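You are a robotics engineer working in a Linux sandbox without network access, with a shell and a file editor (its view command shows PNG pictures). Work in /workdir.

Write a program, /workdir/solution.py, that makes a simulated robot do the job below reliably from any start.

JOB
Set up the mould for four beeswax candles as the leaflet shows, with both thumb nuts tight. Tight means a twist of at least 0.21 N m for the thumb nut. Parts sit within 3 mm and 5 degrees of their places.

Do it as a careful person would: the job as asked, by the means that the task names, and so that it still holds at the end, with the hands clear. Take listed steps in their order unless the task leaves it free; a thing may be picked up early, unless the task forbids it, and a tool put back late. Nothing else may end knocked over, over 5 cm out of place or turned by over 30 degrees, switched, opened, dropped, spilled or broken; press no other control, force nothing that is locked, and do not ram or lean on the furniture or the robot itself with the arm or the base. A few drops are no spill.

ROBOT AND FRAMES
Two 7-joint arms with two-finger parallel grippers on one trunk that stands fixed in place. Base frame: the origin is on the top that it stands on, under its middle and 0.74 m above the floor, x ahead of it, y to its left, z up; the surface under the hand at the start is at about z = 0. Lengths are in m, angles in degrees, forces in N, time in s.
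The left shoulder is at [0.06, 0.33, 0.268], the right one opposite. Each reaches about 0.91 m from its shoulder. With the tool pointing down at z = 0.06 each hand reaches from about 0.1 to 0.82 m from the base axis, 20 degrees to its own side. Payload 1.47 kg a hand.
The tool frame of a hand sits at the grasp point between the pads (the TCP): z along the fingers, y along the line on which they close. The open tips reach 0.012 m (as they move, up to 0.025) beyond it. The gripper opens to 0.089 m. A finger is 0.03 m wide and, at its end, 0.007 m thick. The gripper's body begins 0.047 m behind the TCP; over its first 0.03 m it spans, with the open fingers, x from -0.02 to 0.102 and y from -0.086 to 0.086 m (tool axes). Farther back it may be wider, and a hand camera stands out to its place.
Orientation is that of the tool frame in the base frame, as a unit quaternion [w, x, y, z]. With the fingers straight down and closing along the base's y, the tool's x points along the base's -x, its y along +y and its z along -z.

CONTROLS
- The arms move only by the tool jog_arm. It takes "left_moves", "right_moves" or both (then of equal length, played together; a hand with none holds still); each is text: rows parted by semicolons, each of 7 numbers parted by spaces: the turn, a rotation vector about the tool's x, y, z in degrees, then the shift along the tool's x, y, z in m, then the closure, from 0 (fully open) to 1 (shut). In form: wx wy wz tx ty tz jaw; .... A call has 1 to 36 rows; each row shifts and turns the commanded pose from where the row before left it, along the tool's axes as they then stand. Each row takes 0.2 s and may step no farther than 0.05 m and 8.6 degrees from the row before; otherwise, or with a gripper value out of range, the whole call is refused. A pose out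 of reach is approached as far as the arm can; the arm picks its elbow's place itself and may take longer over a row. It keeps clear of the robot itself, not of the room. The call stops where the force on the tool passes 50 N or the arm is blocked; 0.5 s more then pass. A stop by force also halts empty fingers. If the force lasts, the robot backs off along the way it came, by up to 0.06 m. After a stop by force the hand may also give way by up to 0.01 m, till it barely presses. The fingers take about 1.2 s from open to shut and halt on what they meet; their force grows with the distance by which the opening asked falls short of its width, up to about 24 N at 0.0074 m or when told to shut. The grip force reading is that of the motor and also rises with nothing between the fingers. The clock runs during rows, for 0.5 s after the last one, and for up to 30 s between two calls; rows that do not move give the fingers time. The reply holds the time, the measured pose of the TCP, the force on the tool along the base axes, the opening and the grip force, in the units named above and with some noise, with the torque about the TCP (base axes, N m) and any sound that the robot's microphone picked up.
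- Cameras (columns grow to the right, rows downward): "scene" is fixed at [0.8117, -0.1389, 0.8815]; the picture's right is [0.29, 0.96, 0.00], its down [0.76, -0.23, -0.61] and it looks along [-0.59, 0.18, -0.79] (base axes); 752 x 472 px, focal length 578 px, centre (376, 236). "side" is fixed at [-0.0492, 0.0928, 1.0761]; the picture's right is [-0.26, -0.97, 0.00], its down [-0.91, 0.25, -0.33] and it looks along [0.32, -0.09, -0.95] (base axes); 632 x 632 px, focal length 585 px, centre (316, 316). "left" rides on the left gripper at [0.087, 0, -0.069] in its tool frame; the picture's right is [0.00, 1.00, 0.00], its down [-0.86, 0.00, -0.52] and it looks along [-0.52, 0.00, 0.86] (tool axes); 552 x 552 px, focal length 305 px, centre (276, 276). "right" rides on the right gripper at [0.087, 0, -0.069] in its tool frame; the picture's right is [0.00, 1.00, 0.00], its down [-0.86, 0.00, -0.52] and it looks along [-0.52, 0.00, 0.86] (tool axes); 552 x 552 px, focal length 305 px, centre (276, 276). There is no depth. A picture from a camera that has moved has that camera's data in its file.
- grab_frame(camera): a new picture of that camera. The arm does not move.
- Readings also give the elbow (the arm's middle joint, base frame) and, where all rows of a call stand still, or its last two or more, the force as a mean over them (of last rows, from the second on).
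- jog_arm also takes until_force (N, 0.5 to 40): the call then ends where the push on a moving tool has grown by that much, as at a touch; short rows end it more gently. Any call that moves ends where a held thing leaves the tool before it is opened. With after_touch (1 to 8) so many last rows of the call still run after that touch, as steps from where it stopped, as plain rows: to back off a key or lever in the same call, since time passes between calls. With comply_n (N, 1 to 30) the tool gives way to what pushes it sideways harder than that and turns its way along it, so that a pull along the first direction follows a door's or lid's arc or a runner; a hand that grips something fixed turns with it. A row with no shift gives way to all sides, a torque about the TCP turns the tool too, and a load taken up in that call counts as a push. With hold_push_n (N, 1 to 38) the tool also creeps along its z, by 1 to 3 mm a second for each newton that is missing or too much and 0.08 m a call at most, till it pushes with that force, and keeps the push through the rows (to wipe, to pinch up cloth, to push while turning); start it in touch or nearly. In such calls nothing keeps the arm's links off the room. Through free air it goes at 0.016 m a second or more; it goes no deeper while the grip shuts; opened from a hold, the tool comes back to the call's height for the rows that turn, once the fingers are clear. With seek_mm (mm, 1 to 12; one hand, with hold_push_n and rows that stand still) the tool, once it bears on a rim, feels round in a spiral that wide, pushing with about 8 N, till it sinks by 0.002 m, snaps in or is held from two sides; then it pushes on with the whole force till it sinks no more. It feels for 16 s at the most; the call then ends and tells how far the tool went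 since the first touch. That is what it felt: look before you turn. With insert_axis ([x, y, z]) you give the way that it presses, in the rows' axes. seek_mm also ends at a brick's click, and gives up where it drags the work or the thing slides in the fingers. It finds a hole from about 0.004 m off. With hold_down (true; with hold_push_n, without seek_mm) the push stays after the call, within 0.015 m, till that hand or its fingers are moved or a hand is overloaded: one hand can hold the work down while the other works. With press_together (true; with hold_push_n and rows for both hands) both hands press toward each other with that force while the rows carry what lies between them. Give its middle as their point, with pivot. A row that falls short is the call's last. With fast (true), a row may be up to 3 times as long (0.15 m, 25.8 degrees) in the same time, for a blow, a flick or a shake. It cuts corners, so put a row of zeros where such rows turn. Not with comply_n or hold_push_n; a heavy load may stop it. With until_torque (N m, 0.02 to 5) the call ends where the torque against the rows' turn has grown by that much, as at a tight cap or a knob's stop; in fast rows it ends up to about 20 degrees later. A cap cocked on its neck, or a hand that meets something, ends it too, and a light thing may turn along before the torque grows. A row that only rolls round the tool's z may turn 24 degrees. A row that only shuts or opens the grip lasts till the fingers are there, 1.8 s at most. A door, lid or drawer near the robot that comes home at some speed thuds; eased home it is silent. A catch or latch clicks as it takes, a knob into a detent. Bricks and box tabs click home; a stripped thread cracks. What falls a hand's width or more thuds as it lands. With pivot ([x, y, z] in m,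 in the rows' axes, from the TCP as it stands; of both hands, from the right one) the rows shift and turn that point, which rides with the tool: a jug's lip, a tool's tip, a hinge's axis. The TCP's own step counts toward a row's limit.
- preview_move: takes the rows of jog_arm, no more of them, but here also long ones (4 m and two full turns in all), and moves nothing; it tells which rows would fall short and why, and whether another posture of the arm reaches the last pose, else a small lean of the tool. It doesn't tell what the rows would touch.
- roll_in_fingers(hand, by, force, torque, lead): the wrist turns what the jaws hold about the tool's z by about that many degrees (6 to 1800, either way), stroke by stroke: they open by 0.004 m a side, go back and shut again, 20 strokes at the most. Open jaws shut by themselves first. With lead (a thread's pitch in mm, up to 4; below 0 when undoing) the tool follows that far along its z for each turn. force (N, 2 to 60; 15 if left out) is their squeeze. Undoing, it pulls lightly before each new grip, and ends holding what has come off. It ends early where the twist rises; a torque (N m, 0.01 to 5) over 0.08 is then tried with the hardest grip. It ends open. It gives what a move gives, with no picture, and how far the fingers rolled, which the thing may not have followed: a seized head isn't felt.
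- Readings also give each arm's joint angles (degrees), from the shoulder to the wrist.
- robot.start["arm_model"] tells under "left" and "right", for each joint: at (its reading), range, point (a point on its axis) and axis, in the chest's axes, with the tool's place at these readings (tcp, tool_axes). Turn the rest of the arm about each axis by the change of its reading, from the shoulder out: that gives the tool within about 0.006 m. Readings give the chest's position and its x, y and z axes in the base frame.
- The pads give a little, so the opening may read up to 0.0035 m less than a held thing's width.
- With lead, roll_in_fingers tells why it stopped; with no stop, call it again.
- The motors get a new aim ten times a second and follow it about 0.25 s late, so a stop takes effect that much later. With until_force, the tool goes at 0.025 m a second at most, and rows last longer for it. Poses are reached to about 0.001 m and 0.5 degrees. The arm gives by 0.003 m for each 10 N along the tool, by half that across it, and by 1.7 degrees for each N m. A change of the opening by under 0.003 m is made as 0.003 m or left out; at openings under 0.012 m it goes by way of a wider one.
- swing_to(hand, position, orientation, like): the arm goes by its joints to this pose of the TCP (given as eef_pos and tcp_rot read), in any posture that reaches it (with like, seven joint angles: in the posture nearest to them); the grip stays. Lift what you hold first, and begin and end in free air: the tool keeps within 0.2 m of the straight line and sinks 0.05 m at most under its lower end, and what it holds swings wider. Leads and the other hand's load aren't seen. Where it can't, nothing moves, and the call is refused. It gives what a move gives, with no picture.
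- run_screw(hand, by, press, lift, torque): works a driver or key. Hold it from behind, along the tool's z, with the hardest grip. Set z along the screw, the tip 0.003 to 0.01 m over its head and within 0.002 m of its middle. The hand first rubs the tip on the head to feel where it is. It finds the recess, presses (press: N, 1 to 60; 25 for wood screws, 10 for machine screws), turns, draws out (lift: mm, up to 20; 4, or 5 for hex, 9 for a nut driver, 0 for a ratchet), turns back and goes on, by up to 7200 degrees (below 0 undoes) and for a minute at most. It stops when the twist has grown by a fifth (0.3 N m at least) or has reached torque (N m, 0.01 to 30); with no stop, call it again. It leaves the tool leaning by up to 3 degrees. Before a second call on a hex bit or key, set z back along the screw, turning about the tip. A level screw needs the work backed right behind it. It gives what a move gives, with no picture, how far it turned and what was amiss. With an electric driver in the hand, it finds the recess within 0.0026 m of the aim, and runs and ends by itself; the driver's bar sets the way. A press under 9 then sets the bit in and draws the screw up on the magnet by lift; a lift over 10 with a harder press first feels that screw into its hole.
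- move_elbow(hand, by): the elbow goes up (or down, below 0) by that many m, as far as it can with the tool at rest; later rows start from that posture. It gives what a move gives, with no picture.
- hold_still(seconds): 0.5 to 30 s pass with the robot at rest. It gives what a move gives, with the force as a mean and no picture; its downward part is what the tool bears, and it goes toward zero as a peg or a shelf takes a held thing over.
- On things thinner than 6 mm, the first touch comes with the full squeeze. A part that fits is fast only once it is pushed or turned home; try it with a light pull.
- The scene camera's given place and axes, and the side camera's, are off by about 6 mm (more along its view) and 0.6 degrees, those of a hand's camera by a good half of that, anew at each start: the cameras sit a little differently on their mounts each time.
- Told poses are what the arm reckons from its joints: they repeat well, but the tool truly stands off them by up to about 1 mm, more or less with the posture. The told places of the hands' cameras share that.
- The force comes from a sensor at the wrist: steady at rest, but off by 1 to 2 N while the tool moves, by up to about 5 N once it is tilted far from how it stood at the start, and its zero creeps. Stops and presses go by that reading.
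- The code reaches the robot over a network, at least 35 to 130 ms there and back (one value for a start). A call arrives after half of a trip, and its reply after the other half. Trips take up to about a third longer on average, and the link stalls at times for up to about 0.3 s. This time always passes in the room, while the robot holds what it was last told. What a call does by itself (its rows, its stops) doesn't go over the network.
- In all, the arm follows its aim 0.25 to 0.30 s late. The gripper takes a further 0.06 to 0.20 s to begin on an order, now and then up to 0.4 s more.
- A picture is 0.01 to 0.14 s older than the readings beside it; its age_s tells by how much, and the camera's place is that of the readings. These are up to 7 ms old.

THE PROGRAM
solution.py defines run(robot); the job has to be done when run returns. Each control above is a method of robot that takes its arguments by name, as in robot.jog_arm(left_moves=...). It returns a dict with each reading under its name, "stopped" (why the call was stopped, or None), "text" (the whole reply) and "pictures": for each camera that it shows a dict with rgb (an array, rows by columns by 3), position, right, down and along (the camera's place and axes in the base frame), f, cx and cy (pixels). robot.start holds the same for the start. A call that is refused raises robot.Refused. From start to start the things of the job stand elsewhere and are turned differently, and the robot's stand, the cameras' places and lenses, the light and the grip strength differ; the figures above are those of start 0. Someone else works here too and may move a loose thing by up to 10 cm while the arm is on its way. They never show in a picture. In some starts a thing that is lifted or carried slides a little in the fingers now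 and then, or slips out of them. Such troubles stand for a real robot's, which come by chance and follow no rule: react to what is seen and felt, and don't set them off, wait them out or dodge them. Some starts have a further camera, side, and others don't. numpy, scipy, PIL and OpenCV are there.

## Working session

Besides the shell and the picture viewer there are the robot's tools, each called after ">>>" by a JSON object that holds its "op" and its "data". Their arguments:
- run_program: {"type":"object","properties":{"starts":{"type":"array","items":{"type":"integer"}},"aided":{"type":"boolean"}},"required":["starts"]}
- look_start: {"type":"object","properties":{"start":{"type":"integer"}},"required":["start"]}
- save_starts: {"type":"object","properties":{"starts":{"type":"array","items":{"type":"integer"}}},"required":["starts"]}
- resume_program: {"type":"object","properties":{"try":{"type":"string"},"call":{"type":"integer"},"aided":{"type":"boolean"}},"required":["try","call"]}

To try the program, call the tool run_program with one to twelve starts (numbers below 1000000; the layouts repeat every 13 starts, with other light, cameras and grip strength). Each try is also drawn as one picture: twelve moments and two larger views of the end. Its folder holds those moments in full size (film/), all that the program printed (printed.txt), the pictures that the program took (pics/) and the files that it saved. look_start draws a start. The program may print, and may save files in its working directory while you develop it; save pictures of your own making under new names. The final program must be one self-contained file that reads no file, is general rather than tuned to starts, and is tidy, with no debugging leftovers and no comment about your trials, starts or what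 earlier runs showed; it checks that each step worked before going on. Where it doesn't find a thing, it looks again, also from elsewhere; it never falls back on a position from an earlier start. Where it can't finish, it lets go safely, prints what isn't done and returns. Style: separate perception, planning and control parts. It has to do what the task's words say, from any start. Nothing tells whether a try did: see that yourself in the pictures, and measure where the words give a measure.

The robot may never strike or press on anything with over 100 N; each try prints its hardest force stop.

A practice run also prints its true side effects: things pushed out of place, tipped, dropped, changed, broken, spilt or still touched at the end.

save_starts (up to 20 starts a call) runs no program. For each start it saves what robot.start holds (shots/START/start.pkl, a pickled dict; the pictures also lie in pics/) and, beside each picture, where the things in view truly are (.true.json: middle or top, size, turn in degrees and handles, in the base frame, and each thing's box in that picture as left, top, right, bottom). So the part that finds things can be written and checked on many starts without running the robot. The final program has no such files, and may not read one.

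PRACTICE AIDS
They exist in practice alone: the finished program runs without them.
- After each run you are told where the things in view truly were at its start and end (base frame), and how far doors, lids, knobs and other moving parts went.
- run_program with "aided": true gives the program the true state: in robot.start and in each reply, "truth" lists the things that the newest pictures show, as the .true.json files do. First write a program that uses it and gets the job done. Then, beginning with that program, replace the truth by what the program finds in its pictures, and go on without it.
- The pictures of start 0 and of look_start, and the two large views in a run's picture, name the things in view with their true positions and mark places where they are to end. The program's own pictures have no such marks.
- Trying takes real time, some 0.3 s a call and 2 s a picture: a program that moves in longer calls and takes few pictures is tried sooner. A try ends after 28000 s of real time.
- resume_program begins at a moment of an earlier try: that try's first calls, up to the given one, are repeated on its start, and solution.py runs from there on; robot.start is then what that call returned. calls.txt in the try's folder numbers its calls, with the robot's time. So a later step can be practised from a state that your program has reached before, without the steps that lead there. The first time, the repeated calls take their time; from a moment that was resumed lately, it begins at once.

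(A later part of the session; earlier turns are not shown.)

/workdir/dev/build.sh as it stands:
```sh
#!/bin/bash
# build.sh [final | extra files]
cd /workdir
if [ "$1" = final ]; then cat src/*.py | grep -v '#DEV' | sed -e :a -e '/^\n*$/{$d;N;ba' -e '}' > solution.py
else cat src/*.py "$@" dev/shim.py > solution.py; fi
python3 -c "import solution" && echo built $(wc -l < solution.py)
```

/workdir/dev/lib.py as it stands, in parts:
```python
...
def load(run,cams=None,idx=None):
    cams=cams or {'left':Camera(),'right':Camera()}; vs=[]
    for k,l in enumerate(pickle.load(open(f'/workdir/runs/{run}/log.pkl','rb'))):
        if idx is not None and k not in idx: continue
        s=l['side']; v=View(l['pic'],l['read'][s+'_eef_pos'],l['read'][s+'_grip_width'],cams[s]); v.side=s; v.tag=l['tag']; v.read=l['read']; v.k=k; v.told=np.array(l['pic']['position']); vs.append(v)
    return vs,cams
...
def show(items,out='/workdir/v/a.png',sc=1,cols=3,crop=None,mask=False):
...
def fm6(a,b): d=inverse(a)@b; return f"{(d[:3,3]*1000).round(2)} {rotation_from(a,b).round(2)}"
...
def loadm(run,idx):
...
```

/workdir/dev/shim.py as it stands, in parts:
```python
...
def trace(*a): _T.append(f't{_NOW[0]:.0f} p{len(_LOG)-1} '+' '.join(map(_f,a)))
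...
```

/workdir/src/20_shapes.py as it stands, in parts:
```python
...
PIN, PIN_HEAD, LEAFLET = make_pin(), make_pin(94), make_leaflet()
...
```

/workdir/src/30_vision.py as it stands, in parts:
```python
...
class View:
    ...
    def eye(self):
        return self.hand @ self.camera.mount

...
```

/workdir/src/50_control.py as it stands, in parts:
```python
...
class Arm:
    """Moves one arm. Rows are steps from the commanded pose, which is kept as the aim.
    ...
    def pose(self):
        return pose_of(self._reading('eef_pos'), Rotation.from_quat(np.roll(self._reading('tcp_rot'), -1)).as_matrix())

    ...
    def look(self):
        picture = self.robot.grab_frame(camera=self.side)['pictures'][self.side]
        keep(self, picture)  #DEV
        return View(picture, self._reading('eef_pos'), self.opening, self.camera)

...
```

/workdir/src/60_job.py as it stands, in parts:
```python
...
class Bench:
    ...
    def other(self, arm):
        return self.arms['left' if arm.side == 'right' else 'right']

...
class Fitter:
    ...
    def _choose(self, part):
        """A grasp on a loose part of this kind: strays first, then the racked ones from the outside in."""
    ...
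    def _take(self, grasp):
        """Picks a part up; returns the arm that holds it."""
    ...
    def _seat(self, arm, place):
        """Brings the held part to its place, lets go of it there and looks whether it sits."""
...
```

```bash
cd /workdir && sed -n '/CK 10/,$p' runs/035_start1/trace.txt | cut -c1-150 | sed -n 76,150p | grep "entry\|lined\|took\|down\|CK"; cat dev/shim.py | head -80; for r in runs/02[0-8]*; do echo $r; awk '/took wick pin/{f=1} f&&/entry/{print}' $r/trace.txt 2>/dev/null| cut -c1-70 | head -8; done
```

```text
t806 p94 down True 3.5 [-0.6 -0.1  0.8]
t808 p95 CK 11 9
t821 p97 took wick pin right <357.7 -222.9 124.8|126.9 -127.3 -0.0> 14.8 28.0
t833 p100 lined up <0.3 -0.4 99.3|-0.1 0.1 -0.4>
t835 p100 entry False <1.2 -0.6 -90.3|0.1 0.1 0.4>
t839 p100 down True 4.2 [-0.6 -1.4  0.9]
t842 p101 CK 12 10
t855 p103 took wick pin right <353.6 -273.0 124.7|-127.2 127.2 -0.2> 14.8 28.4
t867 p106 lined up <0.3 -0.1 100.0|0.1 -0.1 0.0>
t869 p106 entry False <0.4 -1.3 -91.3|-0.1 -0.1 -0.0>
t873 p106 down True 17.5 [-1.1 -0.7 -0.6]
t874 p106 down True 10.6 [-0.4 -0.9 -0.5]
t880 p110 lined up <0.2 0.6 100.0|-0.3 0.1 0.2>
t882 p110 entry True <3.8 0.3 -93.9|-0.1 0.1 -0.2>
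t885 p112 lined up <0.8 -0.3 99.1|0.2 -0.2 -0.1>
t887 p112 entry True <2.8 -0.9 -94.1|-0.2 -0.2 0.1>
t890 p114 lined up <0.2 -0.5 100.0|-0.3 0.2 -0.2>
t892 p114 entry False <3.1 -0.1 -90.4|0.3 0.2 0.2>
t896 p114 down True 3.1 [-0.8 -1.3  0.8]
t899 p115 CK 13 11
t912 p117 took wick pin right <349.0 -322.5 124.9|-127.2 127.2 -0.2> 14.8 28.0
t927 p120 lined up <0.4 -0.1 99.5|0.2 -0.3 -0.1>
t929 p120 entry True <1.5 -0.4 -94.3|-0.2 -0.3 0.0>
t932 p122 lined up <0.2 -0.6 100.1|-0.3 0.2 -0.1>
t934 p122 entry True <0.8 -0.5 -94.4|0.3 0.2 0.1>
t937 p124 lined up <0.9 -0.2 100.1|0.2 0.1 0.1>
t939 p124 entry True <1.3 -0.2 -94.5|-0.3 0.1 -0.1>
t944 p128 lined up <-0.3 0.5 100.3|-0.3 -0.2 -0.0>
t945 p128 entry False <1.2 -0.7 -89.5|0.3 -0.2 0.0>
t950 p128 down True 3.2 [-0.8 -1.   0.8]

import pickle as _pk
_LOG=[]; _T=[]; _NOW=[0]; _CK=[]; _RESTS=RACKED+ASTRAY; _START={}; _FIX=[LEAFLET_STAND,HOLDERS[PIN],HOLDERS[TUBE]]
np.set_printoptions(precision=2,suppress=True,linewidth=200)
def keep(arm,picture):
    p=dict(picture); p['rgb']=cv2.imencode('.png',p['rgb'])[1]
    _LOG.append(dict(tag=f't{_NOW[0]:.0f}',side=arm.side,pic=p,mount=arm.camera.mount,held=arm.held,part=arm.grasp and arm.grasp.part.name,read={k:v for k,v in arm.reply.items() if k not in('pictures','arm_model')}))
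def _f(a):
    if isinstance(a,np.ndarray) and a.shape==(4,4):
        return '<'+' '.join(f'{v:.1f}' for v in a[:3,3]*1000)+'|'+' '.join(f'{v:.1f}' for v in rotation_from(np.eye(4),a))+'>'
    if isinstance(a,(list,tuple)): return '['+' '.join(map(_f,a))+']'
    if isinstance(a,(float,np.floating)): return f'{a:.4g}'
    return str(a)
def describe(t): return f'{t.part.name[-4:]}:{attitude(t)[:3]}{"R"*t.rest.racked}{(t.middle*1000).round().astype(int)}t{angle_between(t.pose[:3,2],Z):.0f}e{t.edges:.2f}h{t.hue:.1f}'
def trace(*a): _T.append(f't{_NOW[0]:.0f} p{len(_LOG)-1} '+' '.join(map(_f,a)))
def heard(arm,control,arguments):
    r=arm.reply; _NOW[0]=r['t']; s=r['stopped']
    if s and 'asked' not in s: trace('STOP',arm.side,arm.pose,s[:200])
    if 'out of reach' in r['text']: trace('REACH',arm.side,arm.pose)
    for k,v in r.items():
        if 'sound' in k or 'heard' in k: trace('SOUND',k,v)
def _places(j): return j.tubes+j.pan+j.nuts+j.bar+j.pins
def checkpoint(j):
    b=j.bench; P=_places(j)
    if j.fitter.holder(): return
    _CK.append(dict(t=_NOW[0],foot=b.foot,built=[P.index(p) for p in b.built],z=[p.z for p in P],loose=[(_RESTS.index(t.rest),t.pose) for t in b.loose],
        fixtures=[(_FIX.index(s),p) for s,p in b.fixtures],arms={s:(a.camera.mount,a.aim,a.jaw) for s,a in b.arms.items()},walls={P.index(k):v for k,v in j.tightener.wall_heights.items()},
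        steps=len(j.steps)+_START.get('cut',0),start=_START,last=b.last_seen))
    _pk.dump(_CK,open('ck.pkl','wb')); trace('CK',len(_CK)-1,len(b.built))
def _restore(j,c):
    b=j.bench; P=_places(j); b.foot=c['foot']; b.built=[P[i] for i in c['built']]; b.last_seen=c['last'] if c['last'].ndim==1 else c['last'][:3,3]
    for p,z in zip(P,c['z']): p.z=z
    for i,pose in c['loose']:
        t=object.__new__(Thing); t.rest=_RESTS[i]; t.part=t.rest.part; t.pose=pose; t.edges=t.hue=1; b.loose.append(t)
    b.fixtures=[(_FIX[s],p) for s,p in c['fixtures']]
    for s,a in b.arms.items(): a.camera.mount,a.aim,a.jaw=c['arms'][s]
    j.tightener.wall_heights={P[k]:v for k,v in c['walls'].items()}; j.steps=j.steps[-c['steps']:]
_FAULTS=dict(globals().get('FAULTS',{})); _CARRIES={}; _swing=Arm.swing
def _faulty(arm,pose,joints):
    g=arm.grasp
    if g and distance(pose,arm.aim)>0.13 and g.attitude==UPRIGHT:
        n=g.part.name.split()[-1]; k=_CARRIES[n]=_CARRIES.get(n,-1)+1
        if (n,k) in _FAULTS:
            f=_FAULTS[n,k]; rng=np.random.default_rng(int(arm.aim[0,3]*1e5)%1000+k); f=rng.uniform(0.15,0.9) if f is None else f
            a=arm.aim; m=pose_of(a[:3,3]*(1-f)+f*pose[:3,3],a[:3,:3]@Rotation.from_rotvec(np.radians(rotation_from(a,pose))*f).as_matrix())
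            _swing(arm,m,arm.kinematics.posture(m)[0]); arm.grasp=None; arm.jaw=1-(g.grip.width+0.012)/0.089
            arm.move(shift(*(0.06*unit(pose[:3,3]-a[:3,3])))@m,step=0.02); trace('INJECTED',n,arm.aim)
            raise Setback(f'the {g.part.name} slipped out of the fingers (injected)',arm.aim[:3,3])
    _swing(arm,pose,joints)
Arm.swing=_faulty
def run(robot):
    try:
        c=_pk.loads(RESUME) if 'RESUME' in globals() else None
        if c: robot.start.update(c['start'])
        _START.update({k:robot.start[k] for k in('arm_model','chest position')})
        j=Job(robot)
        if c: _restore(j,c)
        if 'STOP_AFTER' in globals(): j.steps=j.steps[:len(j.steps)-8+STOP_AFTER]; _START['cut']=8-STOP_AFTER
        if 'experiment' in globals(): experiment(j,robot)
        else: j.do()
    except Exception:
        import traceback; trace('CRASH',traceback.format_exc()); print('CRASH',traceback.format_exc()[-400:])
    finally:
        open('trace.txt','w').write('\n'.join(_T)+'\n'); _pk.dump(_LOG,open('log.pkl','wb')); _pk.dump(_CK,open('ck.pkl','wb')); print('end t',_NOW[0])
runs/020_start0
runs/021_start0
runs/022_start1
runs/022_start10
runs/022_start11
runs/022_start12
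runs/022_start2
runs/022_start3
runs/022_start4
runs/022_start5
runs/022_start6
runs/022_start7
runs/022_start8
runs/022_start9
runs/023_start1
runs/024_start2
t685 p62 entry False <-1.8 0.8 -90.6|0.2 0.1 -0.0>
t718 p68 entry True <-0.8 0.5 -95.5|-0.1 -0.1 -0.1>
t721 p69 entry False <-0.9 0.6 -90.5|-0.0 -0.3 -0.1>
t730 p70 entry True <-1.5 1.0 -95.4|0.1 0.4 -0.0>
t733 p71 entry True <-0.5 1.0 -95.4|0.2 -0.1 0.2>
t737 p72 entry True <-0.9 0.8 -95.5|-0.1 0.3 0.2>
t741 p73 entry True <-0.9 0.3 -92.7|-0.2 -0.4 -0.3>
t745 p74 entry False <-0.4 0.7 -90.1|0.1 -0.2 0.2>
runs/024_start3
t634 p62 entry False <0.1 0.5 -90.5|0.2 -0.0 0.1>
t665 p68 entry False <0.0 0.1 -90.6|0.1 -0.1 0.2>
t696 p74 entry False <-1.0 0.0 -90.5|0.0 0.2 -0.0>
t728 p80 entry False <0.3 -0.2 -90.4|-0.2 0.1 0.1>
t736 p81 entry False <-0.1 -0.4 -90.4|0.4 0.0 -0.1>
t744 p82 entry True <0.3 -0.6 -95.6|0.1 0.0 -0.1>
t747 p83 entry False <0.1 -0.7 -90.3|0.0 0.0 0.1>
t755 p84 entry True <1.4 -0.7 -95.3|-0.4 -0.3 0.1>
runs/024_start4
runs/025_start0
runs/025_start2
runs/025_start3
runs/026_start2
t733 p71 entry True <0.9 1.6 -94.7|0.1 -0.1 -0.1>
t737 p73 entry True <0.5 1.3 -94.9|-0.2 0.3 -0.1>
t742 p75 entry True <0.4 1.0 -95.1|0.1 -0.1 0.1>
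t747 p79 entry True <-2.2 1.6 -95.3|0.2 -0.2 0.1>
t753 p83 entry True <0.1 -0.4 -95.0|-0.1 0.3 0.1>
t759 p87 entry True <0.4 1.2 -94.9|-0.1 0.0 -0.1>
t774 p90 entry False <-0.4 0.1 -90.5|-0.2 0.0 0.0>
t808 p96 entry False <-0.1 -0.6 -90.3|-0.0 0.0 0.2>
runs/027_start2
runs/028_start2
```

```bash
cd /workdir && cat dev/see.py dev/lib.py dev/ck.py | head -90; cat src/20_shapes.py | sed -n 95,203p
```

```text
exec(open('/workdir/dev/lib.py').read())
vs=loadm(sys.argv[1],eval(sys.argv[2])); sc=float(sys.argv[3]) if len(sys.argv)>3 else 0.7
show([(v,[]) for v in vs],sc=sc,cols=min(len(vs),int(sys.argv[4]) if len(sys.argv)>4 else 3))
import glob,pickle,json,sys
for _f in sorted(glob.glob('/workdir/src/[1-4]*.py')): exec(compile(open(_f).read(),_f,'exec'))
np.set_printoptions(precision=3,suppress=True,linewidth=200)
def load(run,cams=None,idx=None):
    cams=cams or {'left':Camera(),'right':Camera()}; vs=[]
    for k,l in enumerate(pickle.load(open(f'/workdir/runs/{run}/log.pkl','rb'))):
        if idx is not None and k not in idx: continue
        s=l['side']; v=View(l['pic'],l['read'][s+'_eef_pos'],l['read'][s+'_grip_width'],cams[s]); v.side=s; v.tag=l['tag']; v.read=l['read']; v.k=k; v.told=np.array(l['pic']['position']); vs.append(v)
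    return vs,cams
def truth(s):
    T={}
    for t in json.load(open(f'/workdir/shots/{s}/pics/000_scene.true.json'))['things']:
        T.setdefault(t['name'],[]).append(shift(t['centre'][0],t['centre'][1],t['foot_top_z'][0])@turn(Z,t['yaw']))
    return T
def show(items,out='/workdir/v/a.png',sc=1,cols=3,crop=None,mask=False):
    ims=[]
    for v,sp in items:
        im=v.image[...,::-1].copy()
        if mask: im[v.free<0.5]=im[v.free<0.5]*0.7+(70,0,0)
        im=cv2.resize(np.clip(im,0,255).astype(np.uint8),None,fx=sc,fy=sc,interpolation=cv2.INTER_CUBIC if sc>=1 else cv2.INTER_AREA); al=[]
        for s,p in sp:
            _,px,_=v.outline(s,p)
            if not len(px): continue
            px=px[v.shows(px)]; al.append(px)
            for q in px: cv2.circle(im,tuple(((q+0.5)*sc*4-2).astype(int)),3,(0,255,255),-1,cv2.LINE_AA,2)
        if crop:
            al=np.concatenate(al) if al and sum(map(len,al)) else np.array([[276,276]])
            c=(np.clip((al.min(0)+al.max(0))/2,crop/2+1,551-crop/2)*sc).astype(int); h=int(crop*sc/2)
            im=im[c[1]-h:c[1]+h,c[0]-h:c[0]+h]
        im=im[::-1,::-1].copy(); cv2.putText(im,f"{getattr(v,'k','')} {getattr(v,'tag','')}",(3,12),0,0.45,(0,255,0),1); ims.append(im)
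    while len(ims)%cols: ims.append(ims[0]*0)
    cv2.imwrite(out,np.vstack([np.hstack(ims[i:i+cols]) for i in range(0,len(ims),cols)]))
def fmt(p): return f"({p[0,3]*1000:.1f},{p[1,3]*1000:.1f},{p[2,3]*1000:.1f} y{heading(p):.2f})"
def mnt(c): return np.r_[(inverse(CAMERA_MOUNT)@c.mount)[:3,3]*1000,rotation_from(CAMERA_MOUNT,c.mount)].round(2)
def cams0():
    c={'left':Camera(),'right':Camera()}
    for s,m in(('right',[-1.3,-10.5,-0.3,1.76,3.43,1.04]),('left',[4.0,1.5,-2.1,2.75,-0.63,-6.5])):
        m=np.array(m)/1000; c[s].mount=CAMERA_MOUNT@pose_of(m[3:],Rotation.from_rotvec(m[:3]).as_matrix())
    return c
def fm6(a,b): d=inverse(a)@b; return f"{(d[:3,3]*1000).round(2)} {rotation_from(a,b).round(2)}"
def trace(*a): pass
def describe(t): return f'{t.part.name[-4:]}:{attitude(t)[:3]}{"R"*t.rest.racked}{(t.middle*1000).round().astype(int)}t{angle_between(t.pose[:3,2],Z):.0f}e{t.edges:.2f}h{t.hue:.1f}'
_L={}
def loadm(run,idx):
    if run not in _L: _L.clear(); _L[run]=pickle.load(open(f'/workdir/runs/{run}/log.pkl','rb'))
    vs=[]
    for k in idx:
        l=_L[run][k]; c=Camera(); c.mount=l['mount']; s=l['side']; p=dict(l['pic'])
        if p['rgb'].ndim<3: p['rgb']=cv2.imdecode(p['rgb'],1)
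        v=View(p,l['read'][s+'_eef_pos'],l['read'][s+'_grip_width'],c); v.k=k; v.tag=s; v.held=l['held']; v.read=l['read']; vs.append(v)
    return vs
import sys,pickle,re,numpy as np
run,k=sys.argv[1],int(sys.argv[2]); c=pickle.load(open(f'/workdir/runs/{run}/ck.pkl','rb'))[k]
if len(sys.argv)>3: exec(sys.argv[3])
open('/workdir/dev/state.py','w').write(f'\nRESUME={pickle.dumps(c)!r}\n')
print(c['t'],c['built'],c['steps']); print(''.join(l[:90] for l in open(f'/workdir/runs/{run}/calls.txt') if f" {c['t']:.1f}" in l[:30]))

    def gap(self, points):
        """How far the nearest of the points stays from the part; below 0 inside it."""
        beyond = [np.maximum(low - points, points - high) for low, high in self.blocks]
        beyond += [np.column_stack([np.hypot(points[:, 0] - x, points[:, 1]) - radius,
                                    np.maximum(bottom - points[:, 2], points[:, 2] - top)])
                   for x, bottom, top, radius in self.barrels]
        return min((np.linalg.norm(np.maximum(b, 0), axis=1) + np.minimum(b.max(1), 0)).min() for b in beyond)

    def _hidden(self, points, eye):
        rays = unit(eye - points) + 1e-9
        hidden = np.zeros(len(points), bool)
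        for low, high in self.blocks:
            near, far = (low + 0.1 * MM - points) / rays, (high - 0.1 * MM - points) / rays
            enters, leaves = np.minimum(near, far).max(1), np.maximum(near, far).min(1)
            hidden |= leaves > np.maximum(enters, 0)
        for x, bottom, top, radius in self.barrels:
            with np.errstate(invalid='ignore'):
                offsets, level = points[:, :2] - (x, 0), (rays[:, :2] ** 2).sum(1)
                middle = -(offsets * rays[:, :2]).sum(1) / level
                half = np.sqrt(middle ** 2 - ((offsets ** 2).sum(1) - (0.97 * radius) ** 2) / level)
                ends = (np.array([[bottom + 0.1 * MM], [top - 0.1 * MM]]) - points[:, 2]) / rays[:, 2]
                enters = np.maximum(np.maximum(middle - half, ends.min(0)), 0)
                hidden |= np.minimum(middle + half, ends.max(0)) > enters
        return hidden


def spots(xs, ys, z):
    return [(x, y, z) for x in xs for y in ys]


def make_plugs():
    shape = Shape('plugs', (0.8, 0.15), spots(np.array(CELLS) / MM, (-8, 0, 8), 25))
    for x in np.array(CELLS) / MM:
        shape.ring(x, 16, 16.4, (0, -90), True).barrel(x, 16, 21.6, 16.4)
        shape.ring(x, 21.6, 16.4, (0, 37), True).ring(x, 25.1, 13.8, (37, 90), True)
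    return shape


def make_foot():
    shape = Shape('mould foot', (-0.19, 0.16), spots(range(-120, 121, 15), (-33, 33), 16))
    return shape.block((-130, -40, 0), (130, 40, 16), True)


def make_tube():
    return Shape('tube').disc(0, 80, 20).hole(0, 0, 80, 16.6)


def make_pan():
    shape = Shape('pouring pan', (0.72, 0.78), spots(range(-120, 121, 15), (-19, 19), 4))
    shape.block((-129, -27, 0), (129, 27, 4))
    for x in CELLS + STUDS:
        shape.hole(x / MM, 0, 4, 15 if x in CELLS else 4.5)
    for side in (-1, 1):
        shape.block((-98, side * 25.75 - 1.25, 4), (98, side * 25.75 + 1.25, 17))
        shape.block((side * 96.75 - 1.25, -24.5, 4), (side * 96.75 + 1.25, 24.5, 12))
    return shape


def make_nut():
    shape = Shape('thumb nut', (0.33, 0.7), spots((-7, 7), (-7, 0, 7), 9) + spots((0,), (-9, 9), 9))
    return shape.disc(4, 14, 13.4).ring(0, 0, 7, (0, -90)).barrel(0, 0, 4, 7).hole(0, 0, 14, 4.1)


def make_bar():
    shape = Shape('wick bar', (0.22, 0.32), spots(range(-96, 97, 16), (-5, 5), 10))
    shape.block((-129, -9, 0), (129, 9, 10))
    for x in CELLS + STUDS:
        shape.hole(x / MM, 0, 10, 2.5 if x in CELLS else 4.5)
    return shape


def make_pin(shaft_from=0):
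    shape = Shape('wick pin', (0.9, 0.16), spots((-3, 3), (-3, 3), 108) + spots((0,), (0,), 102))
    shape.barrel(0, shaft_from, 96.5, 1.5).barrel(0, 96.5, 111, 7.4).ring(0, 96.5, 7.4, (0, -90), True)
    return shape.ring(0, 111, 7.4, (0, 30)).ring(0, 114, 5.6, (30, 90))


def make_leaflet():
    return Shape('leaflet', (0, 0), spots(range(-200, 201, 20), (8,), 0)).block((-210, 0, -1), (210, 328, 0), True)


def assembly(pieces):
    """One shape from (shape, x, z) triples."""
    whole = Shape('mould')
    for shape, x, z in pieces:
        whole.rows += [rows + np.r_[x, 0, z, [0] * 10] for rows in shape.rows]
        whole.barrels += [barrel + (x, z, z, 0) for barrel in shape.barrels]
        whole.blocks += [block + (x, 0, z) for block in shape.blocks]
    return whole


PLUGS, FOOT, TUBE, PAN, NUT, BAR = make_plugs(), make_foot(), make_tube(), make_pan(), make_nut(), make_bar()
PIN, PIN_HEAD, LEAFLET = make_pin(), make_pin(94), make_leaflet()
STUD_PAIR = Shape('studs').barrel(-114, 16, 126, 4).barrel(114, 16, 126, 4)
HOLDERS = {PIN: Shape('pin sleeve').barrel(0, -8, 45, 7.5), TUBE: Shape('tube peg').barrel(0, -8, 5, 15)}
LEAFLET_STAND = Shape('leaflet stand').block((-225, 0, -200), (225, 328, 0))
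GROUND = Shape('ground').block((-900, -900, -200), (900, 900, 0))


class Place:
    """Where a part belongs on the foot, and the height at which it first meets what guides it there."""

    def __init__(self, part, x, z, entry):
        self.part, self.x, self.z, self.entry = part, x, z, entry

    def pose(self, foot):
        return foot @ shift(self.x, 0, self.z)
```

```bash
cd /workdir && cat src/30_vision.py; grep -n "def find_in_hand" -A32 src/35_find.py; grep -n "def between_pads" -A14 src/35_find.py;  grep -n "def fit_level" -A14 src/35_find.py; grep -n "def is_seated" -A20 src/35_find.py
```

```text
# ======================================================================================
# Perception: pictures, and the fitting of shapes to their edges
# ======================================================================================
CAMERA_AXES = unit(np.array([[0, 1, 0], [-0.856, 0, -0.517], [-0.517, 0, 0.856]])).T
CAMERA_MOUNT = pose_of((0.0867, 0, -0.069), CAMERA_AXES)
GRIPPER_BODY_ROW = 475
RED = np.array([0.7, -0.7, 0], np.float32)


def sample(image, pixels):
    """Bilinear samples at an array of (column, row) pairs that has two leading axes."""
    pixels = np.asarray(pixels, np.float32)
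    return cv2.remap(image, pixels[..., 0], pixels[..., 1], cv2.INTER_LINEAR)


def edge_field(image, faint):
    """Edge directions as (cos, sin) of the doubled normal angle; long at clear edges."""
    image = cv2.GaussianBlur(image, (0, 0), 0.8)
    gx, gy = (cv2.Sobel(image, cv2.CV_32F, *order) / 8 for order in ((1, 0), (0, 1)))
    xx, yy, xy = (gx * gx).sum(2), (gy * gy).sum(2), (gx * gy).sum(2)
    nearby = cv2.GaussianBlur(xx + yy, (0, 0), 2.0)
    return np.dstack([xx - yy, 2 * xy]) / (0.5 * (xx + yy) + 0.5 * nearby + faint ** 2)[..., None]


class View:
    """A picture of a hand's camera, with the hand's pose and the pixels that its fingers leave free."""

    def __init__(self, picture, tcp, opening, camera):
        left, _, right = np.linalg.svd(np.column_stack([picture[k] for k in ('right', 'down', 'along')]))
        self.hand = pose_of(tcp, left @ right @ CAMERA_AXES.T)
        self.camera = camera
        self.focal = picture['f']
        self.centre = np.array([picture['cx'], picture['cy']]) - 0.5
        self.image = picture['rgb'].astype(np.float32)
        self.tones = np.log(self.image + 12)
        self.free = self._free_pixels(opening)
        self.field = edge_field(self.tones, 0.03) * self.free[..., None]

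    def _free_pixels(self, opening):
        free = np.zeros(self.image.shape[:2], np.uint8)
        free[3:GRIPPER_BODY_ROW, 3:-3] = 1
        inner, tip = opening / 2 - 0.0003, finger_reach(opening) + 0.001
        pad = [(0.015, inner, tip), (0.015, inner + 0.008, tip), (0.015, inner + 0.014, tip - 0.012),
               (0.015, inner, tip - 0.05), (0.015, inner + 0.017, tip - 0.05)]
        link = [(0.016, inner + 0.002, tip - 0.036), (0.016, inner + 0.021, tip - 0.03),
                (0.02, 0.009, -0.047), (0.02, inner / 2 + 0.05, -0.047)]
        for corners in (pad, link):
            for side in (-1, 1):
                points = np.vstack([np.array(corners) * (x, side, 1) for x in (-1, 1)])
                pixels = self.pixels(carried(inverse(self.camera.mount), points))
                cv2.fillConvexPoly(free, cv2.convexHull(np.rint(pixels).astype(np.int32)), 0)
        return free.astype(np.float32)

    @property
    def eye(self):
        return self.hand @ self.camera.mount

    def moved(self, change):
        """The same picture, as if the hand had stood elsewhere by that change."""
        return self._changed(hand=change @ self.hand)

    def without(self, shape, pose):
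        """The same picture, leaving out what a shape at that pose hides."""
        hull = cv2.convexHull(np.rint(self.project(carried(pose, shape.corners()))).astype(np.int32))
        covered = cv2.dilate(cv2.fillConvexPoly(np.zeros_like(self.free), hull, 1), np.ones((7, 7)))
        return self._changed(free=self.free * (1 - covered), field=self.field * (1 - covered)[..., None])

    def _changed(self, **fields):
        view = object.__new__(View)
        view.__dict__.update(self.__dict__, **fields)
        return view

    def pixels(self, camera_points):
        return camera_points[..., :2] / np.maximum(camera_points[..., 2:], 0.005) * self.focal + self.centre

    def project(self, points):
        return self.pixels(carried(inverse(self.eye), points))

    def shows(self, pixels):
        return sample(self.free, pixels[None])[0] > 0.99

    def outline(self, shape, pose):
        """The shape's visible edge points in its own frame, their pixels and outward normals."""
        relative = inverse(self.eye) @ pose
        points, tangents, outward = shape.edges(inverse(relative)[:3, 3])
        pixels, ahead, outside = (self.pixels(carried(relative, points + 1e-4 * step))
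                                  for step in (0, tangents, outward))
        normals = unit((ahead - pixels)[:, ::-1] * (1, -1))
        normals *= np.where((normals * (outside - pixels)).sum(1) < 0, -1, 1)[:, None]
        return points, pixels, normals

    def nearest_edges(self, pixels, normals, reach, tint=None):
        """Where the picture's edges cross the normals, and which of them were found."""
        steps = np.arange(-reach - 2, reach + 2.01, 0.25)
        lines = pixels[:, None] + steps[:, None] * normals[:, None]
        across = normals[:, None, ::-1] * (0.8, -0.8)
        profiles = sum(sample(self.image, lines + k * across) for k in (-1, 0, 1)) / 3
        slopes = 4 * gaussian_filter1d(profiles, 2.5, axis=1, order=1, mode='nearest')
        slopes = np.linalg.norm(slopes, axis=2) if tint is None else np.maximum(-slopes @ tint, 0)
        peaks = (slopes == maximum_filter(slopes, (1, 3))) & (np.abs(steps) <= reach)
        best = np.clip((peaks * slopes * np.exp(-0.6 * (steps / reach) ** 2)).argmax(1), 1, len(steps) - 2)
        rows = np.arange(len(pixels))
        before, peak, after = (slopes[rows, best + k] for k in (-1, 0, 1))
        offsets = steps[best] + np.clip((before - after) / np.minimum(before - 2 * peak + after, -1e-6), -2, 2) / 8
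        edges = pixels + offsets[:, None] * normals
        return edges, peaks[rows, best] & (peak > 2.5) & self.shows(edges)


class Camera:
    """Where a hand's camera sits in the tool frame."""

    def __init__(self):
        self.mount = CAMERA_MOUNT


def agreement(shape, pose, views, trials=None, blur=0):
    """How well the pictures' edges bear out the shape at each trial pose near the given one."""
    poses = pose[None] if trials is None else trials
    total, count = np.zeros(len(poses)), 0
    for view in views:
        points, pixels, normals = view.outline(shape, pose)
        shown = np.flatnonzero(view.shows(pixels)) if len(points) else []
        if len(shown) < 8:
            continue
        if trials is not None:
            shown = shown[np.linspace(0, len(shown) - 1, min(len(shown), 160)).astype(int)]
        points, (nx, ny) = points[shown], normals[shown].T
        relative = (inverse(view.eye) @ poses).astype(np.float32)
        placed = points.astype(np.float32) @ relative[:, :3, :3].transpose(0, 2, 1) + relative[:, None, :3, 3]
        field = cv2.GaussianBlur(view.field, (0, 0), blur) if blur else view.field
        found = sample(field, view.pixels(placed))
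        total += found[..., 0] @ (nx * nx - ny * ny) + found[..., 1] @ (2 * nx * ny)
        count += len(points)
    scores = total / max(count, 1)
    return scores[0] if trials is None else scores


def search(shape, pose, views, spans, about=None):
    """The pose within the spans (three shifts, three turns) that agrees best with the pictures."""
    about = pose[:3, 3] if about is None else about
    spans, random = np.array(spans, float), np.random.default_rng(0)
    stages = [(1.5, 0.12), (0.8, 0.05), (0, 0.02), (0, 0)]
    if np.count_nonzero(spans) > 3:
        stages = [(3, 0.3), (2.5, 0.2), (2, 0.15), (1.2, 0.08)] + stages[1:]
    steps = random.uniform(-1, 1, (4000, 6)) * spans
    steps[:500] *= np.linspace(0, 0.5, 500)[:, None]
    middle = pose
    for blur, spread in stages:
        trials = nudges(steps, about) @ pose
        order = np.argsort(-agreement(shape, middle, views, trials, blur))[:40]
        best, middle = steps[order], trials[order[0]]
        steps = np.clip(np.repeat(best, 30, 0) + random.normal(size=(1200, 6)) * spans * spread, -spans, spans)
        steps[:40] = best
    return middle


def match_edges(shape, placed, leeway, views, reaches, tint=None):
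    """Robust least squares on the edges; placed(x, view) is the shape's pose in the camera's frame."""
    leeway = np.array(leeway, float)
    x = np.zeros(len(leeway))
    for reach in reaches:
        matches = []
        for view in views:
            points, pixels, normals = view.outline(shape, view.eye @ placed(x * leeway, view))
            if len(points):
                edges, found = view.nearest_edges(pixels, normals, reach, tint)
                matches.append((view, points[found], edges[found], normals[found]))

        def misses(x):
            return np.concatenate([[]] + [
                ((view.pixels(carried(placed(x * leeway, view), points)) - edges) * normals).sum(1)
                for view, points, edges, normals in matches])

        slopes = np.column_stack([(misses(x + 1e-3 * step) - misses(x)) / 1e-3 for step in np.eye(len(x))])
        for _ in range(5):
            errors = misses(x)
            weighted = slopes.T / (1 + (errors / (0.2 * reach)) ** 2)
            x = x - np.linalg.solve(weighted @ slopes + np.eye(len(x)), weighted @ errors + x)
    return x * leeway


def refine(shape, pose, views, leeway, about=None, reaches=(2.5, 1.5, 1.5), tint=None):
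    """The pose, moved to fit the edges; the leeway (three shifts, three turns) is its doubt."""
    about = pose[:3, 3] if about is None else about
    step = match_edges(shape, lambda x, view: inverse(view.eye) @ nudges(x, about)[0] @ pose,
                       leeway, views, reaches, tint)
    return nudges(step, about)[0] @ pose


def calibrate(camera, foot, views):
    """Corrects the camera's mount from views of the plugs from all sides; returns the foot's pose."""
    def placed(x, view):
        return inverse(view.eye @ nudges(x[6:], np.zeros(3))[0]) @ foot @ nudges(x[:6], np.zeros(3))[0]

    leeway = [0.02, 0.02, 0.0002, 0, 0, 5] + [0.005] * 3 + [1] * 3
    x = match_edges(PLUGS, placed, leeway, views, (14, 10, 6, 3, 2, 2), RED)
    camera.mount = camera.mount @ nudges(x[6:], np.zeros(3))[0]
    return foot @ nudges(x[:6], np.zeros(3))[0]

199:def find_in_hand(part, held, pads, views):
200-    """The held part's pose in the first view's tool frame, and how well the pictures bear it out."""
201-    views = [view.moved(inverse(views[0].hand)) for view in views]
202-    spans, leeway = [0.012, 0, 0.012, 0, 15, 0], [0.002, 0.0005, 0.002, 0.5, 2, 0.5]
203-    if part is PIN:
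204-        spans, leeway = [0.006, 0.001, 0.008, 1, 12, 0], [0.001, 0.0005, 0.002, 0.5, 2, 0.5]
205-    kept, slid = (refine(part, pose, views, leeway, pads) for pose in (held, search(part, held, views, spans, pads)))
206-    return max([(kept, agreement(part, kept, views) + 0.05), (slid, agreement(part, slid, views))],
207-               key=lambda fit: fit[1])
190:def between_pads(part, held, pads):
191-    """The pose that shutting the flat pads gives a part: square to them and midway between them."""
192-    side = Y * np.sign(held[1, 1]) if part in (PAN, BAR) else Y
193-    up = unit(held[:3, 2] * (1, 0, 1))
194-    about = carried(inverse(held), pads) * ((1, 0, 1) if part in (PAN, BAR) else Z)
195-    pose = pose_of(rotation=np.column_stack([np.cross(side, up), side, up]))
196-    return shift(*(carried(held, about) * (1, 0, 1) - carried(pose, about))) @ pose
197-
198-
199-def find_in_hand(part, held, pads, views):
200-    """The held part's pose in the first view's tool frame, and how well the pictures bear it out."""
201-    views = [view.moved(inverse(views[0].hand)) for view in views]
202-    spans, leeway = [0.012, 0, 0.012, 0, 15, 0], [0.002, 0.0005, 0.002, 0.5, 2, 0.5]
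203-    if part is PIN:
204-        spans, leeway = [0.006, 0.001, 0.008, 1, 12, 0], [0.001, 0.0005, 0.002, 0.5, 2, 0.5]
162:def fit_level(shape, pose, views, span):
163-    """A level shape's pose within a span of the given one, and how well the pictures bear it out."""
164-    pose = search(shape, pose, views, [span, span, 0, 0, 0, span / 0.002]) if span else pose
165-    pose = refine(shape, pose, views, [0.001, 0.001, 0, 0, 0, 0.5])
166-    return pose, agreement(shape, pose, views)
167-
168-
169-def find_mould(shape, foot, views):
170-    """The foot's pose, from all that is built on it, or None. It may have been pushed elsewhere."""
171-    pose, score = fit_level(shape, foot, views, 0.003)
172-    if score < 0.65:
173-        yaws = heading(foot) + np.arange(-44, 45, 2)
174-        guesses = candidates(FOOT, np.eye(4), FOOT_TOP, yaws, views, foot[:2, 3], (0.12, 0.12), 5)
175-        pose, score = max([(pose, score)] + [fit_level(shape, guess, views, 0.008) for guess in guesses],
176-                          key=lambda fit: fit[1])
181:def is_seated(place, foot, views):
182-    """Whether the pictures show the part at its place."""
183-    looks, seat = PIN_HEAD if place.part is PIN else place.part, place.pose(foot)
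184-    seen = refine(looks, seat, views, [0.001, 0.001, 0.002, 0, 0, 0.5])
185-    edges, hue = agreement(looks, seen, views), hue_shown(looks, seen, views)
186-    trace('seated', place.part.name, inverse(seat) @ seen, round(edges, 2), round(hue, 2))  #DEV
187-    return distance(seen, seat) < 0.003 and (edges > 0.3 and hue > 0.3 if place.part is PIN else edges > 0.65)
188-
189-
190-def between_pads(part, held, pads):
191-    """The pose that shutting the flat pads gives a part: square to them and midway between them."""
192-    side = Y * np.sign(held[1, 1]) if part in (PAN, BAR) else Y
193-    up = unit(held[:3, 2] * (1, 0, 1))
194-    about = carried(inverse(held), pads) * ((1, 0, 1) if part in (PAN, BAR) else Z)
195-    pose = pose_of(rotation=np.column_stack([np.cross(side, up), side, up]))
196-    return shift(*(carried(held, about) * (1, 0, 1) - carried(pose, about))) @ pose
197-
198-
199-def find_in_hand(part, held, pads, views):
200-    """The held part's pose in the first view's tool frame, and how well the pictures bear it out."""
201-    views = [view.moved(inverse(views[0].hand)) for view in views]
```

```bash
cd /workdir && cat > dev/x.py <<'E'
exec(open('/workdir/dev/lib.py').read())
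vs=loadm('035_start1',[61,62,73,74])
show([(v,[]) for v in vs],sc=1.3,cols=2)
for v in vs: print(v.k,v.tag,fm6(np.eye(4),v.held) if v.held is not None else None)
E
python3 dev/x.py; cat runs/035_start1/printed.txt | tail -30 | cut -c1-200
```

```text
61 right [ -2.82  -0.18 118.3 ] [ -0.01 179.55  -0.2 ]
62 left [-0.36  0.13 20.46] [-179.98    0.21    0.39]
73 right [ -5.31  -0.9  118.82] [ -0.01 178.66   0.22]
74 left [-0.36  0.13 20.46] [-179.98    0.21    0.39]
Setback: the wick pin did not go in.
Setback: the wick pin did not go in.
The mould is set up.
end t 966.7
```

View /workdir/v/a.png

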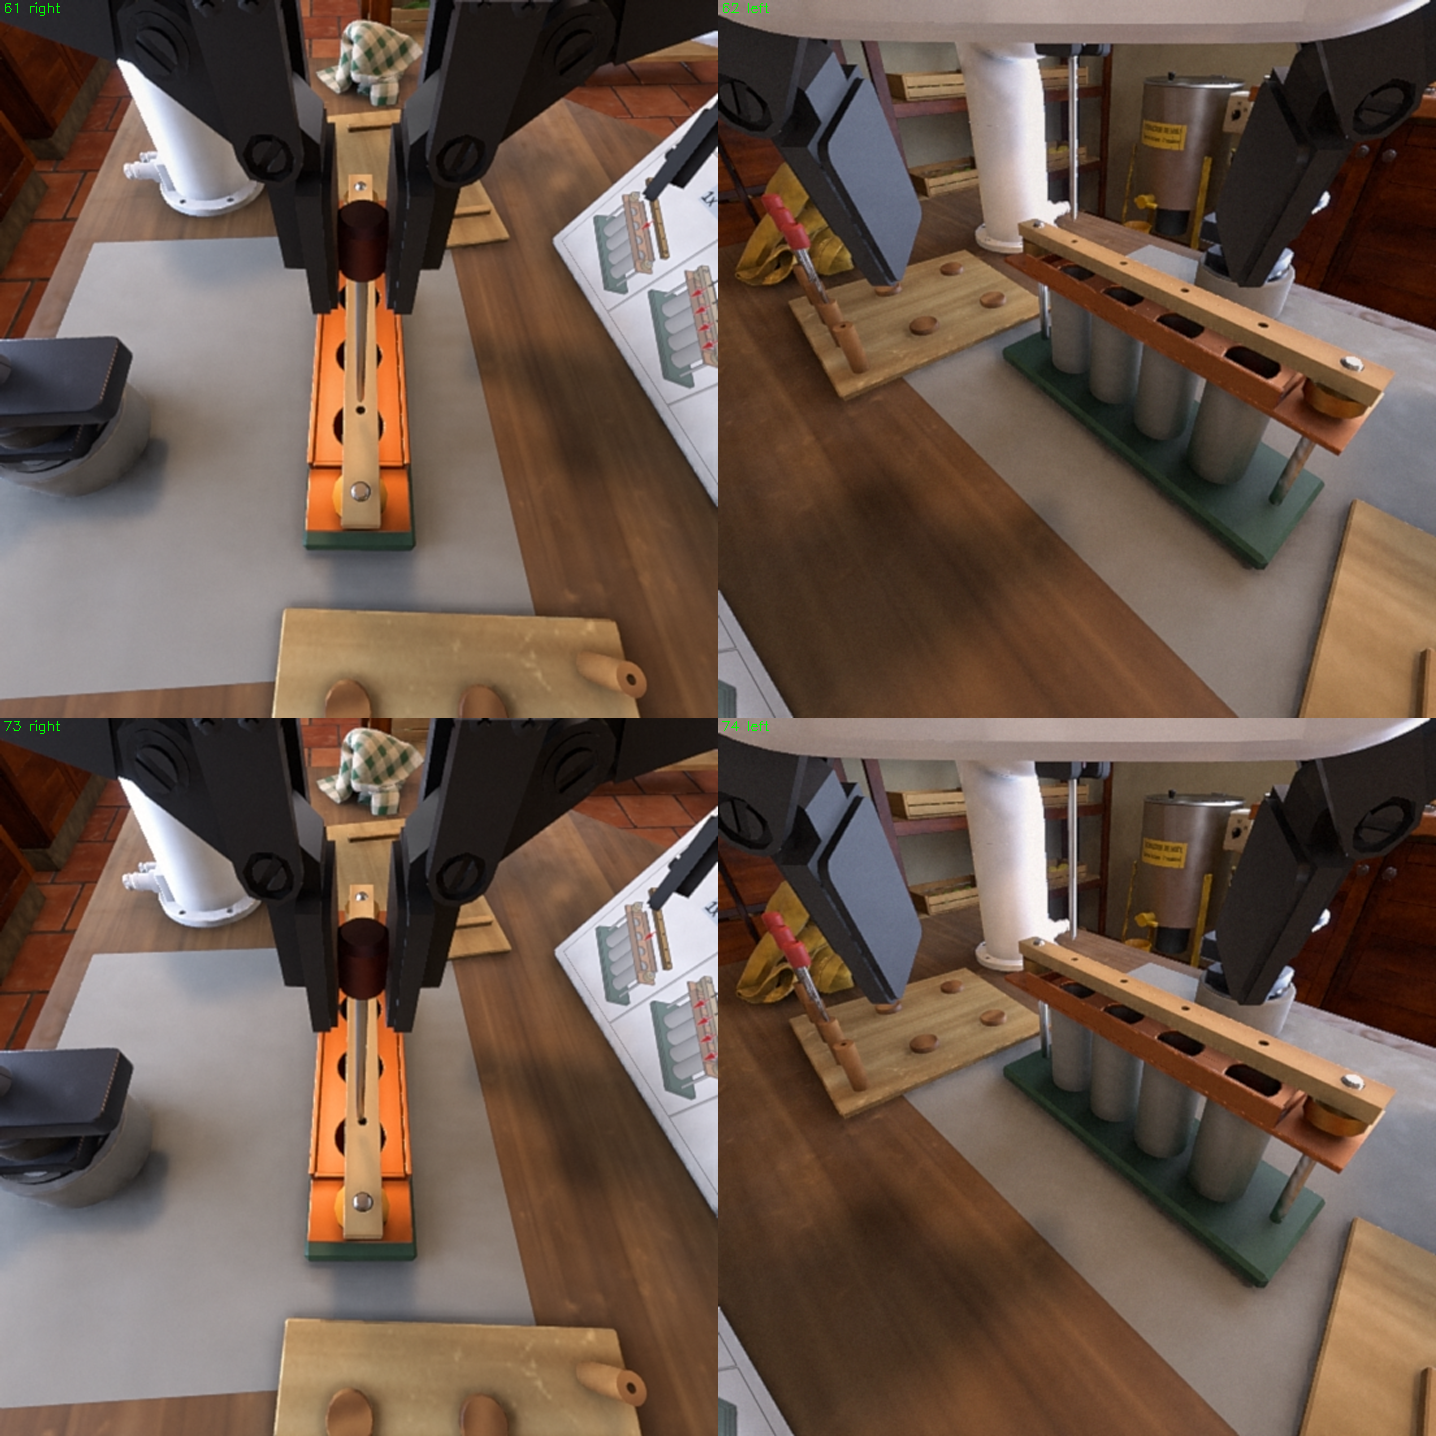

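```bash
cd /workdir && python3 - <<'E'
import json
T=json.load(open('shots/1/pics/000_scene.true.json'))
print(T.keys())
for t in T['things']:
    if 'pin' in t['name'] or 'bar' in t['name']: print(t)
E
python3 dev/ck.py 035_start1 10
cat > dev/f.py <<'E'
def _truth(arm):
    return [t for t in arm.robot_last.get('truth',[])]
def experiment(j,robot):
    b,f=j.bench,j.fitter
    _g=robot.grab_frame
    TR=[]
    def grab(**k):
        r=_g(**k); TR.append((len(_LOG),r.get('truth'))); return r
    class R:
        def __getattr__(s,n): return grab if n=='grab_frame' else getattr(robot,n)
    for a in b.arms.values(): a.robot=R()
    feel=Arm.feel
    def feel2(arm,pose,force,step=0.004):
        r=feel(arm,pose,force,step)
        if step==0.002:
            arm.look(); b.other(arm).look(); trace('TOUCH',r,arm.pose@arm.held, b.foot)
        return r
    Arm.feel=feel2
    try:
        for place in j.pins[:2]:
            arm=f._take(f._choose(PIN)); f._seat(arm,place)
    except Setback as s: trace('SETBACK',s)
    finally: _pk.dump(TR,open('truth.pkl','wb'))
E
dev/build.sh dev/state.py dev/f.py
```

```text
dict_keys(['time_s', 'things'])
{'name': 'wick pin', 'centre': [0.361, -0.172, 0.065], 'size': [0.015, 0.015, 0.114], 'yaw': -95.0, 'tilt': 1, 'foot_top_z': [0.008, 0.123], 'box': [230, 298, 244, 330]}
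{'name': 'wick pin', 'centre': [0.357, -0.222, 0.065], 'size': [0.015, 0.015, 0.114], 'yaw': -95.0, 'tilt': 1, 'foot_top_z': [0.008, 0.123], 'box': [195, 299, 212, 330]}
{'name': 'wick pin', 'centre': [0.352, -0.271, 0.065], 'size': [0.015, 0.015, 0.114], 'yaw': -95.0, 'tilt': 1, 'foot_top_z': [0.008, 0.123], 'box': [162, 299, 180, 331]}
{'name': 'wick pin', 'centre': [0.349, -0.321, 0.065], 'size': [0.015, 0.015, 0.114], 'yaw': -95.0, 'tilt': 1, 'foot_top_z': [0.008, 0.123], 'box': [127, 299, 147, 331]}
{'name': 'wick bar', 'centre': [0.267, 0.331, 0.021], 'size': [0.258, 0.018, 0.01], 'yaw': -83.0, 'tilt': 0, 'foot_top_z': [0.016, 0.026], 'box': [468, 252, 611, 289]}
684.7 [0, 1, 2, 3, 4, 5, 6, 7] 2
491 684.7 s jog_arm

built 1796
```

>>> {"op": "resume_program", "data": {"try": "035_start1", "call": 491, "aided": true}}

```text
start 1: the program ran to its end; ended at 771 s after 74 calls; force stops 0; side effects: none; picture: runs/036_start1/film.png
truly, at the start (base frame, m): mould foot middle [0.228, 0.031, 0.063], turned -93.0 degrees; mould tube middle [0.21, -0.184, 0.048], turned -95.0 degrees; wick pin middle [0.361, -0.172, 0.065], turned -95.0 degrees; mould tube middle [0.202, -0.284, 0.048], turned -95.0 degrees; wick pin middle [0.357, -0.222, 0.065], turned -95.0 degrees; mould tube middle [0.289, -0.191, 0.048], turned -95.0 degrees; wick pin middle [0.352, -0.271, 0.065], turned -95.0 degrees; mould tube middle [0.281, -0.29, 0.048], turned -95.0 degrees; wick pin middle [0.349, -0.321, 0.065], turned -95.0 degrees; pouring pan middle [0.338, 0.341, 0.025], turned -83.0 degrees; wick bar middle [0.267, 0.331, 0.021], turned -83.0 degrees; thumb nut middle [0.201, 0.373, 0.015], turned -83.0 degrees; thumb nut middle [0.214, 0.274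, 0.015], turned -83.0 degrees; mould leaflet middle [0.579, 0.012, 0.133], turned -82.0 degrees; mould tube board middle [0.27, -0.239, 0.027], turned -95.0 degrees; mould pan board middle [0.279, 0.333, 0.008], turned -83.0 degrees
truly, at the end (base frame, m): mould foot middle [0.228, 0.031, 0.063], turned -93.0 degrees; mould tube middle [0.226, 0.007, 0.056], turned 129.0 degrees; wick pin middle [0.223, -0.041, 0.085], turned -102.0 degrees; mould tube middle [0.223, -0.041, 0.056], turned 155.0 degrees; wick pin middle [0.225, 0.006, 0.085], turned -104.0 degrees; mould tube middle [0.231, 0.104, 0.056], turned 141.0 degrees; wick pin middle [0.352, -0.271, 0.065], turned -95.0 degrees; mould tube middle [0.229, 0.055, 0.056], turned 162.0 degrees; wick pin middle [0.348, -0.322, 0.065], turned -95.0 degrees; pouring pan middle [0.227, 0.032, 0.104], turned -93.0 degrees; wick bar middle [0.227, 0.03, 0.119], turned -93.0 degrees; thumb nut middle [0.221, -0.083, 0.107], turned -120.0 degrees; thumb nut middle [0.234, 0.145, 0.107], turned -101.0 degrees; mould leaflet middle [0.579, 0.012, 0.133], turned -82.0 degrees; mould pan board middle [0.279, 0.333, 0.008], turned -83.0 degrees; mould tube board middle [0.27, -0.239, 0.027], turned -95.0 degrees
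end t 771.0
```

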